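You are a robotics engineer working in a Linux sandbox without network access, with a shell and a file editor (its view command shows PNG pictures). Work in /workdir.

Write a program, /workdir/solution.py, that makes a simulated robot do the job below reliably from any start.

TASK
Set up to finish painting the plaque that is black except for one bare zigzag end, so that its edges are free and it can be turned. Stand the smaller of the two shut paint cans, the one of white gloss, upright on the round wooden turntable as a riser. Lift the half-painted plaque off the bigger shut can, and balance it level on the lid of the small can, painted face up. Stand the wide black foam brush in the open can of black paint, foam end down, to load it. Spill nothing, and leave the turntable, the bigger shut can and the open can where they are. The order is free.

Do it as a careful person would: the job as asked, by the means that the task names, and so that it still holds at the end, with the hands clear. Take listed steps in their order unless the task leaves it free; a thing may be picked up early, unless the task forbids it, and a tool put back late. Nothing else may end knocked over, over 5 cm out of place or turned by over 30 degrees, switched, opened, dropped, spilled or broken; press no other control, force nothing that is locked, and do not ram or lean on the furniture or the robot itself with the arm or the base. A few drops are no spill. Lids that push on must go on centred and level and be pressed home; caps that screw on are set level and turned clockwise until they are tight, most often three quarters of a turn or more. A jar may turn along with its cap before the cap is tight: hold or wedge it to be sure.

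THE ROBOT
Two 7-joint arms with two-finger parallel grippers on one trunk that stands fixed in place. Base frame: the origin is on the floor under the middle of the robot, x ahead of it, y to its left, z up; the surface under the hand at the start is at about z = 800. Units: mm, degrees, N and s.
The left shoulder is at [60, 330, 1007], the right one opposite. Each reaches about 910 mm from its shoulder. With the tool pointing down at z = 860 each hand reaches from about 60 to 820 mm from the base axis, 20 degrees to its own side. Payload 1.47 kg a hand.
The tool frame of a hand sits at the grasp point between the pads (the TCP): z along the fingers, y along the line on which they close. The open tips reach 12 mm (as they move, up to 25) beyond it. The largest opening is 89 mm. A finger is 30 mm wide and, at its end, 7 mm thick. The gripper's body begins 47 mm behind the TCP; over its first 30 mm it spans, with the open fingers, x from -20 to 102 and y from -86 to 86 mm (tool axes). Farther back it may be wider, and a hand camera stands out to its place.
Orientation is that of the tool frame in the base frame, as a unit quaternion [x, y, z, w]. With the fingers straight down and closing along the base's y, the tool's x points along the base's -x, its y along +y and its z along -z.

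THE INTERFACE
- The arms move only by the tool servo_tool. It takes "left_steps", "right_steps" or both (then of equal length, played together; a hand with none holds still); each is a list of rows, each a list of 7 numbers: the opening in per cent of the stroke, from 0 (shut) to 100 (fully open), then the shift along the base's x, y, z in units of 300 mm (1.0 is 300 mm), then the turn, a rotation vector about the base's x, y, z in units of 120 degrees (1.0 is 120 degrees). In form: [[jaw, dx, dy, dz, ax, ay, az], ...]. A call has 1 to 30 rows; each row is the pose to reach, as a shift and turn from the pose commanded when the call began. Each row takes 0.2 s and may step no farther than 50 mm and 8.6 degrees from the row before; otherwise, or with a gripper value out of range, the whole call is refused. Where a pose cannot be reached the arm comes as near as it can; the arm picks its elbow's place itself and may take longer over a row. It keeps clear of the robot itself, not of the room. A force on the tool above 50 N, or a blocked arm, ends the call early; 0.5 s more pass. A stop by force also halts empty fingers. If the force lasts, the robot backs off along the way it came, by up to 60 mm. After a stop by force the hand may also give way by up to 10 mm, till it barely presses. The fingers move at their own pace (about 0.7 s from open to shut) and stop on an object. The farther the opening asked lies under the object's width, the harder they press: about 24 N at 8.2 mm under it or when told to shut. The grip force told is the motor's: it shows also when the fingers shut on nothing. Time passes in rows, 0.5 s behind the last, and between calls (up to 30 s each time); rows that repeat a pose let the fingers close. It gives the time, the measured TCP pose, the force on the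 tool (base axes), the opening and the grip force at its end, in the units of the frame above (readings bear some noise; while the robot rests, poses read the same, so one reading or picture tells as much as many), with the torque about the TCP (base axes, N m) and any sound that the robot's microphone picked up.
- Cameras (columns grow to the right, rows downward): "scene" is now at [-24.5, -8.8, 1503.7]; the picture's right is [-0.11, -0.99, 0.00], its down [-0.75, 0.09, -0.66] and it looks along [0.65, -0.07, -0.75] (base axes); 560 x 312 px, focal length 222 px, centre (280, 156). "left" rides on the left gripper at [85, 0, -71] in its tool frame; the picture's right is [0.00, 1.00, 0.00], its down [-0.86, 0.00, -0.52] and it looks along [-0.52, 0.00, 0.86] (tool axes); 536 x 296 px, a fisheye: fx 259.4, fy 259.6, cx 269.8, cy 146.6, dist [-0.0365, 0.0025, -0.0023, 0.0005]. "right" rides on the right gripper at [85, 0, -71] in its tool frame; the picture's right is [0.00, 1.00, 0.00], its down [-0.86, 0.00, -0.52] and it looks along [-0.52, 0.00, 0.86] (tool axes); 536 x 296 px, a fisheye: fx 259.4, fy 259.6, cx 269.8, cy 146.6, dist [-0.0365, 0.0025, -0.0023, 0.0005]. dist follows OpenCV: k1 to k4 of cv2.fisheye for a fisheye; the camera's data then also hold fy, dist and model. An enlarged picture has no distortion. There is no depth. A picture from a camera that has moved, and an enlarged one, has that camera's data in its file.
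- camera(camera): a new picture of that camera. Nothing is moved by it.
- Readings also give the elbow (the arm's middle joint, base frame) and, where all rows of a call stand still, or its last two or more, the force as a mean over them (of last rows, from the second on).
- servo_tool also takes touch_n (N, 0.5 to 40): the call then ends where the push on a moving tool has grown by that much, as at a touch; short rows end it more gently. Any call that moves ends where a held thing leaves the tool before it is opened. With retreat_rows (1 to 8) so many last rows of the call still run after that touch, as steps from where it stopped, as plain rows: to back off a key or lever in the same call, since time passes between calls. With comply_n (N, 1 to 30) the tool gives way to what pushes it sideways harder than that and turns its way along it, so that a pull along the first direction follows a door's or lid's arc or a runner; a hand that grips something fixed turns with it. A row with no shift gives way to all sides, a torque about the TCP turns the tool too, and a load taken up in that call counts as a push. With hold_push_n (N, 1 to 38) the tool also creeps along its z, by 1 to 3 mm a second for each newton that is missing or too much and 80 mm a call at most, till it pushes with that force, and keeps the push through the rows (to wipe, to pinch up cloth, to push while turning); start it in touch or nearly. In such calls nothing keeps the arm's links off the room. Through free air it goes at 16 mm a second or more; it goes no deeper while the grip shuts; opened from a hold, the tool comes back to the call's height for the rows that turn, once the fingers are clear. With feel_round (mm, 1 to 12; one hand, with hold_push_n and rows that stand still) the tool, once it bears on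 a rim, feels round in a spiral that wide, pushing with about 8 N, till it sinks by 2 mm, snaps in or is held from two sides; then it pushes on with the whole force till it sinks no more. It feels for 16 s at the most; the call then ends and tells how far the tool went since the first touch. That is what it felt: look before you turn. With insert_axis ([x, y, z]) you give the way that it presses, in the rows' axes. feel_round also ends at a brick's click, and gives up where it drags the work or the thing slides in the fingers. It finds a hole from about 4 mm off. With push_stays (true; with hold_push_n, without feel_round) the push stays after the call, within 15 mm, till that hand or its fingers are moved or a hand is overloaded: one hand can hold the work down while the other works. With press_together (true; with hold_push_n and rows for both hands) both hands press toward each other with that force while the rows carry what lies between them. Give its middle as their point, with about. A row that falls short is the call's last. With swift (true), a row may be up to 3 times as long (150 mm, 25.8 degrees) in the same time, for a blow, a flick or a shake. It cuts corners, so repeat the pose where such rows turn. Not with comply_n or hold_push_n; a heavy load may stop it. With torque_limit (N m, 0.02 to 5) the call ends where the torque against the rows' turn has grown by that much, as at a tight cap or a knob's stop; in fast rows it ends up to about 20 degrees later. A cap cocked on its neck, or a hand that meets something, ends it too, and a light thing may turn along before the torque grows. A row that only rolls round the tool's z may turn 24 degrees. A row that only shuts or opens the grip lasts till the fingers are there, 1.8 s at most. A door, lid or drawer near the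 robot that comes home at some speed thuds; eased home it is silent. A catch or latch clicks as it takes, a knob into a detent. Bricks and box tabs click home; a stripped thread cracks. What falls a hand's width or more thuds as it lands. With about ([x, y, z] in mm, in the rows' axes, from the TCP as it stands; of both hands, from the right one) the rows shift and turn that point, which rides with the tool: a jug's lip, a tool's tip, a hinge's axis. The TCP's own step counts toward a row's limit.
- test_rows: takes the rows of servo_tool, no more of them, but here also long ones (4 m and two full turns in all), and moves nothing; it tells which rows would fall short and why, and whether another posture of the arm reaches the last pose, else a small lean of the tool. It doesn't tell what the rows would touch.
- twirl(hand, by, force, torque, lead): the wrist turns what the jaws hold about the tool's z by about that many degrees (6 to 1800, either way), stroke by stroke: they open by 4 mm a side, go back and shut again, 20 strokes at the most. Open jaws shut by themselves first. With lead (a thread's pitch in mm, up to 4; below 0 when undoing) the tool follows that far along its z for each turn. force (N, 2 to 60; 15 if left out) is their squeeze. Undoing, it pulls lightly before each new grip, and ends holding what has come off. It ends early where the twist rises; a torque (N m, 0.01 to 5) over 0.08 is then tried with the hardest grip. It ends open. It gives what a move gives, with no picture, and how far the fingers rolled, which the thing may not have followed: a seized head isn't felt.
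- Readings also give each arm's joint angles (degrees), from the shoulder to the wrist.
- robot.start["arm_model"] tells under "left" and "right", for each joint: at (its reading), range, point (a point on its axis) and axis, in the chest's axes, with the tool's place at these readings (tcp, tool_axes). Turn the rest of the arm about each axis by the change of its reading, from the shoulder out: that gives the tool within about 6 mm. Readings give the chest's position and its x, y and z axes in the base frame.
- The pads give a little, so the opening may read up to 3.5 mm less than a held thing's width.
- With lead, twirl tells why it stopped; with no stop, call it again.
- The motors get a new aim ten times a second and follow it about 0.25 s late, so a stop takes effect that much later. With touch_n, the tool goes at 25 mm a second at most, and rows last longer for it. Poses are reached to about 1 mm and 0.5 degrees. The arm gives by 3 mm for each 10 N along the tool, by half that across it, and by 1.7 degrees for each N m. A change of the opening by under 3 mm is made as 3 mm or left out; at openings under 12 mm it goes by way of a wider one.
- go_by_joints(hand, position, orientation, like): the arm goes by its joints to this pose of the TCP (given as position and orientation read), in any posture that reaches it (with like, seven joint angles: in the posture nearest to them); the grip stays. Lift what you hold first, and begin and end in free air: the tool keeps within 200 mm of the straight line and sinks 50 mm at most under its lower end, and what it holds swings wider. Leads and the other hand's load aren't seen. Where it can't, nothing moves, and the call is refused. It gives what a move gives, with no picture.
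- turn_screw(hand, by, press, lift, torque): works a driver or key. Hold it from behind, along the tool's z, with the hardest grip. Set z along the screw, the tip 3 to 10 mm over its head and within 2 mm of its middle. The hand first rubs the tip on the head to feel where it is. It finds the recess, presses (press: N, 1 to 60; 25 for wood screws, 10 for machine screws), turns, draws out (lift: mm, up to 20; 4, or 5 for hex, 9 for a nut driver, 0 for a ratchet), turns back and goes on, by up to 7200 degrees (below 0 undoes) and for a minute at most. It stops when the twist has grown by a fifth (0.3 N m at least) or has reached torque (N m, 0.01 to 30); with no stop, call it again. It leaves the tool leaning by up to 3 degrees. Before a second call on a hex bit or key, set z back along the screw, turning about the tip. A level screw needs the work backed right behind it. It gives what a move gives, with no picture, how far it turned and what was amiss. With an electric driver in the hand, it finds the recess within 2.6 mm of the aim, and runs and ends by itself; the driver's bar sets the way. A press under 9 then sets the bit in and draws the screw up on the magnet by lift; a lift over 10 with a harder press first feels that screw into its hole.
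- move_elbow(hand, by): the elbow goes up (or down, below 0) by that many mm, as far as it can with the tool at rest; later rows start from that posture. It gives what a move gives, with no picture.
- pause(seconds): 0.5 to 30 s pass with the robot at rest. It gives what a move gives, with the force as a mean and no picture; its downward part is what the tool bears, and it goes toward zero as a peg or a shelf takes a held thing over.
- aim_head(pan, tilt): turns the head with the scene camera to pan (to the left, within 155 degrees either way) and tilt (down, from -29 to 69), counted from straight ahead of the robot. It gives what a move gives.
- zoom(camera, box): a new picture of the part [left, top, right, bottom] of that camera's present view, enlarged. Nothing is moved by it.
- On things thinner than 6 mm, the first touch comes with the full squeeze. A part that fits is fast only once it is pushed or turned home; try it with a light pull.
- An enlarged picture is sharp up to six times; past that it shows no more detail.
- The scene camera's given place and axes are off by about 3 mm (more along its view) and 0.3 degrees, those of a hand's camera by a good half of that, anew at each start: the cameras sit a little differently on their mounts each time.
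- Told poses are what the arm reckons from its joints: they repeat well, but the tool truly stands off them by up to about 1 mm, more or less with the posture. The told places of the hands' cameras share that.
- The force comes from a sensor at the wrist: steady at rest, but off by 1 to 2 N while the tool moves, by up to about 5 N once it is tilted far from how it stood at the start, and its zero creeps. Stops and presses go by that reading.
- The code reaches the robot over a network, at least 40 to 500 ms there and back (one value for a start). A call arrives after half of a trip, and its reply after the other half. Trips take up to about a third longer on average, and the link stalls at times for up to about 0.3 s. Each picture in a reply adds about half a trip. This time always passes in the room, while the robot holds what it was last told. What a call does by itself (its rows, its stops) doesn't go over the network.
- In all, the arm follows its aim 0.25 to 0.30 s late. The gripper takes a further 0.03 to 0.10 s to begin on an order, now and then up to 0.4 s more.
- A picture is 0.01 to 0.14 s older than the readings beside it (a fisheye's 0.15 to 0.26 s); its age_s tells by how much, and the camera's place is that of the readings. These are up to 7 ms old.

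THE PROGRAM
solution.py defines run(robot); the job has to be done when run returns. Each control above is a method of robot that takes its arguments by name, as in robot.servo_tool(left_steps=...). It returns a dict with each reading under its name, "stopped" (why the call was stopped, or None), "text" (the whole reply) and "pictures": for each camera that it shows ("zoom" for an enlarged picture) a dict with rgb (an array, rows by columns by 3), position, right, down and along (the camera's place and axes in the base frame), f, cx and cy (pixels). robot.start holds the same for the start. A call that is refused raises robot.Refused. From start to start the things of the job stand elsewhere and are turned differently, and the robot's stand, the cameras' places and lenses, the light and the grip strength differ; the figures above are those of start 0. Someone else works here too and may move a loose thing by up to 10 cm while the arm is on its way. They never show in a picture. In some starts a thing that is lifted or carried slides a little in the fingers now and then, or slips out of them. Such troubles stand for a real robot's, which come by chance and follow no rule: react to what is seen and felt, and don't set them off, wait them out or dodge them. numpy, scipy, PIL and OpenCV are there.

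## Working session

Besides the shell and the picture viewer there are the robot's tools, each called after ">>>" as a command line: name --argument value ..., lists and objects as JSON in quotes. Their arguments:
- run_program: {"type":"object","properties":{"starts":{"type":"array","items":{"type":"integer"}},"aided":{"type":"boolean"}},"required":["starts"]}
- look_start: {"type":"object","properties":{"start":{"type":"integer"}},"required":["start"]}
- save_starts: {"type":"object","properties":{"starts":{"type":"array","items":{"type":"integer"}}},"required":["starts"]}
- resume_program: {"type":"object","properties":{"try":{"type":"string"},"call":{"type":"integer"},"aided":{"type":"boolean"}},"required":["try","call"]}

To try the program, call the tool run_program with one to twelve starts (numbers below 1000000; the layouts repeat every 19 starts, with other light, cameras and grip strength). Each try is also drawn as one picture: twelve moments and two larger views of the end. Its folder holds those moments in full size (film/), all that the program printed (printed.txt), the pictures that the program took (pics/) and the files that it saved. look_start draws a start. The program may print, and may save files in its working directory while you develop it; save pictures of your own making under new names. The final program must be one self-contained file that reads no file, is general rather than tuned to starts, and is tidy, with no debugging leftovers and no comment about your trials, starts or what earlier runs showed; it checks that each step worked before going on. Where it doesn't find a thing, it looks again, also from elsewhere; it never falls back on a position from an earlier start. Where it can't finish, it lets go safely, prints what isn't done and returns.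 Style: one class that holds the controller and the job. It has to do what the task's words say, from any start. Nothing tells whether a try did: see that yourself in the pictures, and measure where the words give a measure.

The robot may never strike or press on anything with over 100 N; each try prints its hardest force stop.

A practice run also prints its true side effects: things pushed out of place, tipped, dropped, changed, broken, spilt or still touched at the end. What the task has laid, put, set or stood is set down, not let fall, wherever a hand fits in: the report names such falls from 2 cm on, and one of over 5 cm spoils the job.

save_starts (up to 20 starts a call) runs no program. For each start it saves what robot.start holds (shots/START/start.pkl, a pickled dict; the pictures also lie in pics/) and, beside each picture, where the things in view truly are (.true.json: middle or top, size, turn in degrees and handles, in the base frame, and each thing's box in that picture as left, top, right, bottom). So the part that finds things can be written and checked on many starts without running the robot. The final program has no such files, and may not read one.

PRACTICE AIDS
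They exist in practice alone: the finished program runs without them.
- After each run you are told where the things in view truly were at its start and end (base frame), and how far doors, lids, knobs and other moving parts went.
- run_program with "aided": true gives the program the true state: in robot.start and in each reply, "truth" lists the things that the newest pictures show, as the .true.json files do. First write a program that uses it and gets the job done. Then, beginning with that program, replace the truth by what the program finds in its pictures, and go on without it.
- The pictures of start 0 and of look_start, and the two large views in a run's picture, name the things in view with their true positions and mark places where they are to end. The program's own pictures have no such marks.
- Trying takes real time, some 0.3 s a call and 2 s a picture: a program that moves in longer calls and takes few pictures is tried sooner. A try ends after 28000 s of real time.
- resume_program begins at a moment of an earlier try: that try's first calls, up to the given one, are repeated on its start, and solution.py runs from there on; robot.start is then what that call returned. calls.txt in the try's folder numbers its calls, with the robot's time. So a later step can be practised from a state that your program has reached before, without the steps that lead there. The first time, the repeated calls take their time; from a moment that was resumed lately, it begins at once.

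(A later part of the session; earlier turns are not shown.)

View /workdir/runs/020_start147892/film.png

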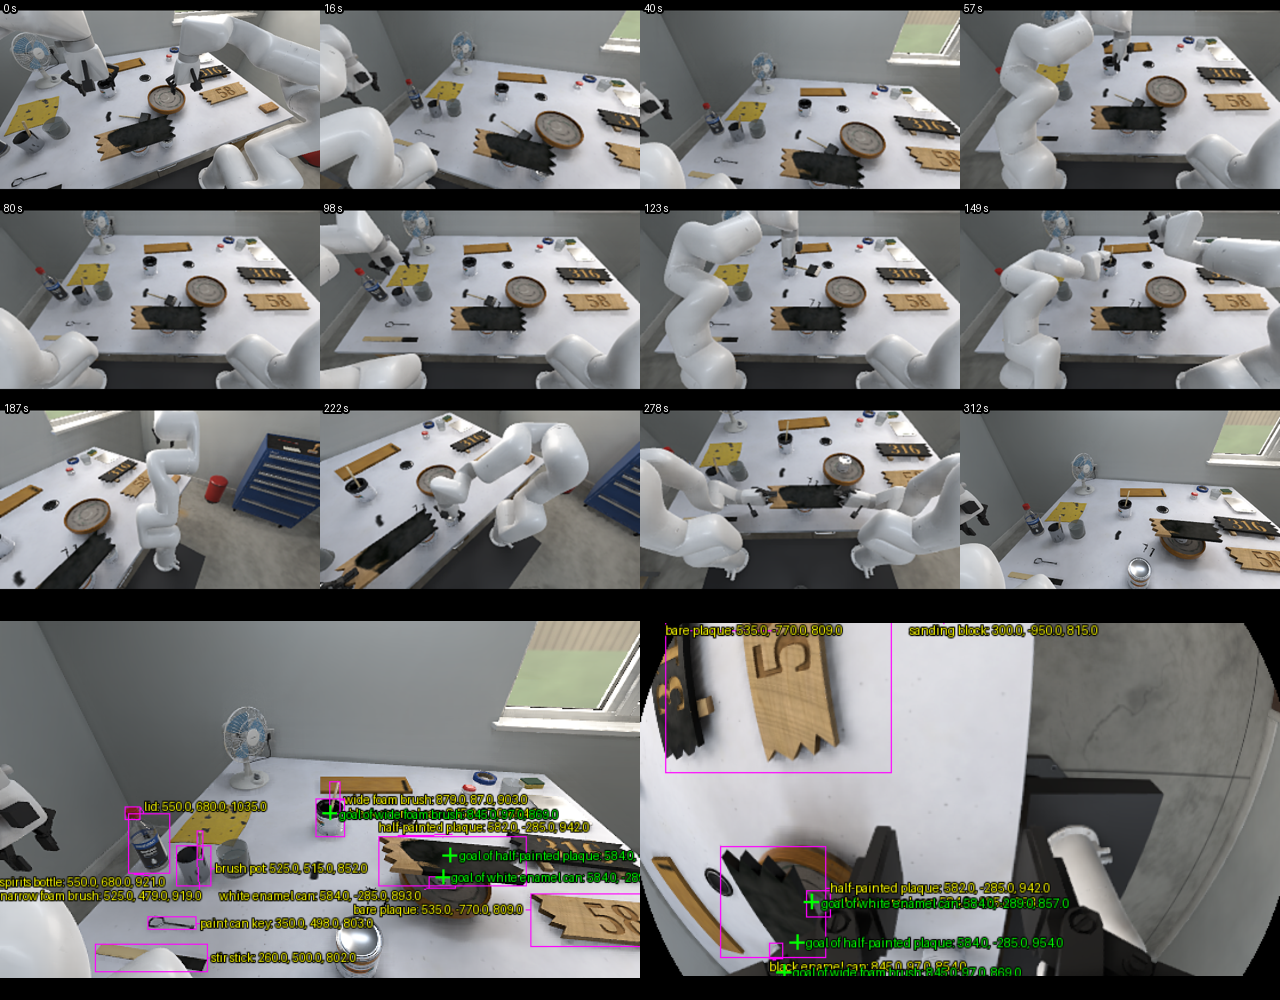

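View /workdir/v/a.png

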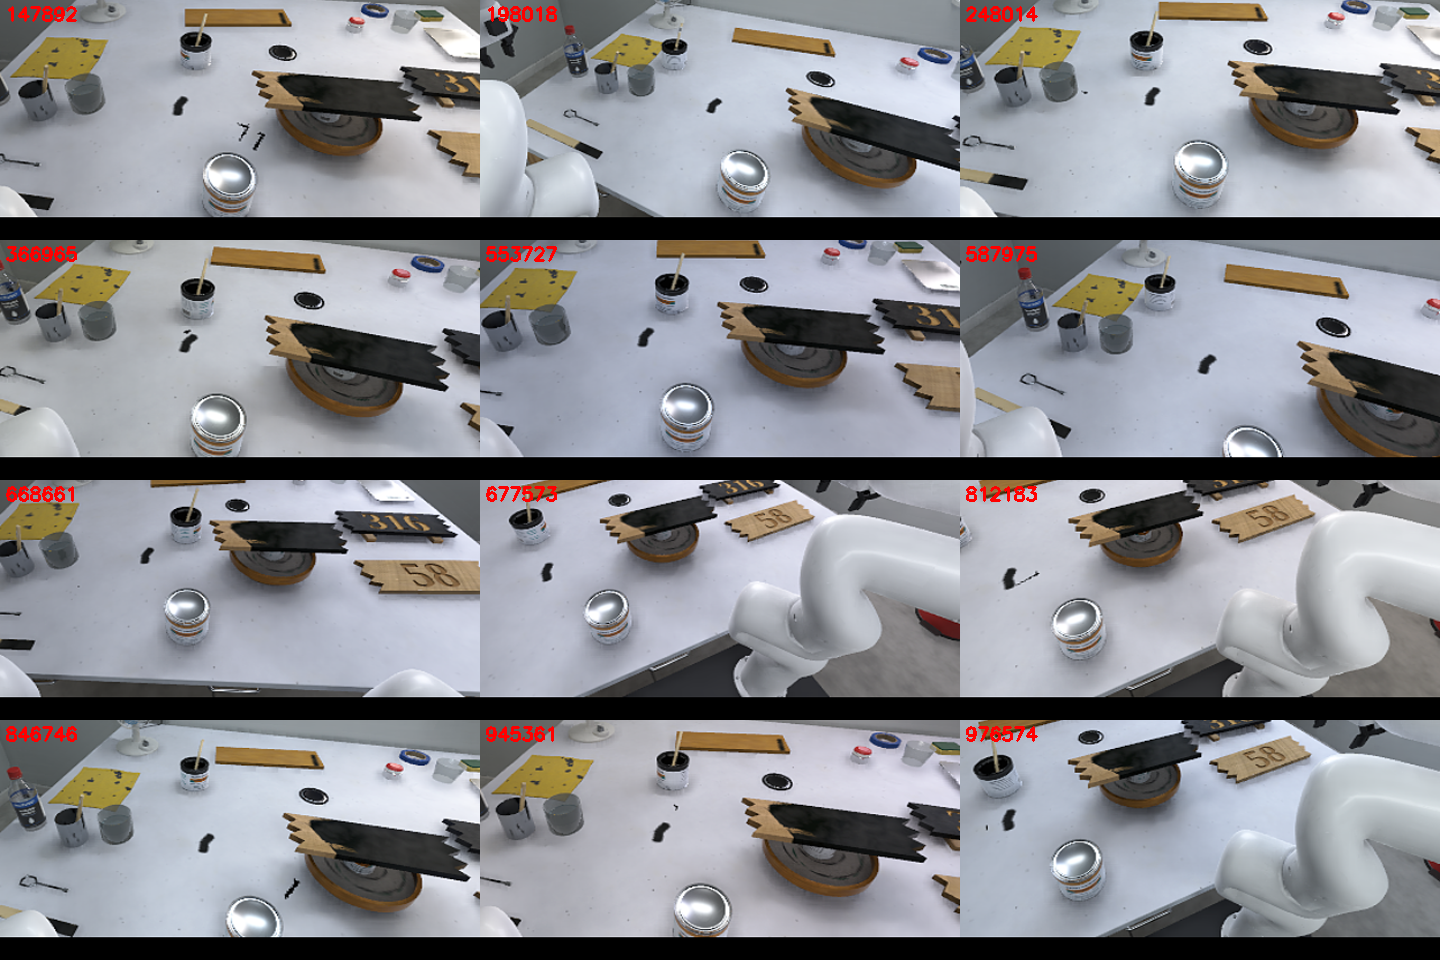

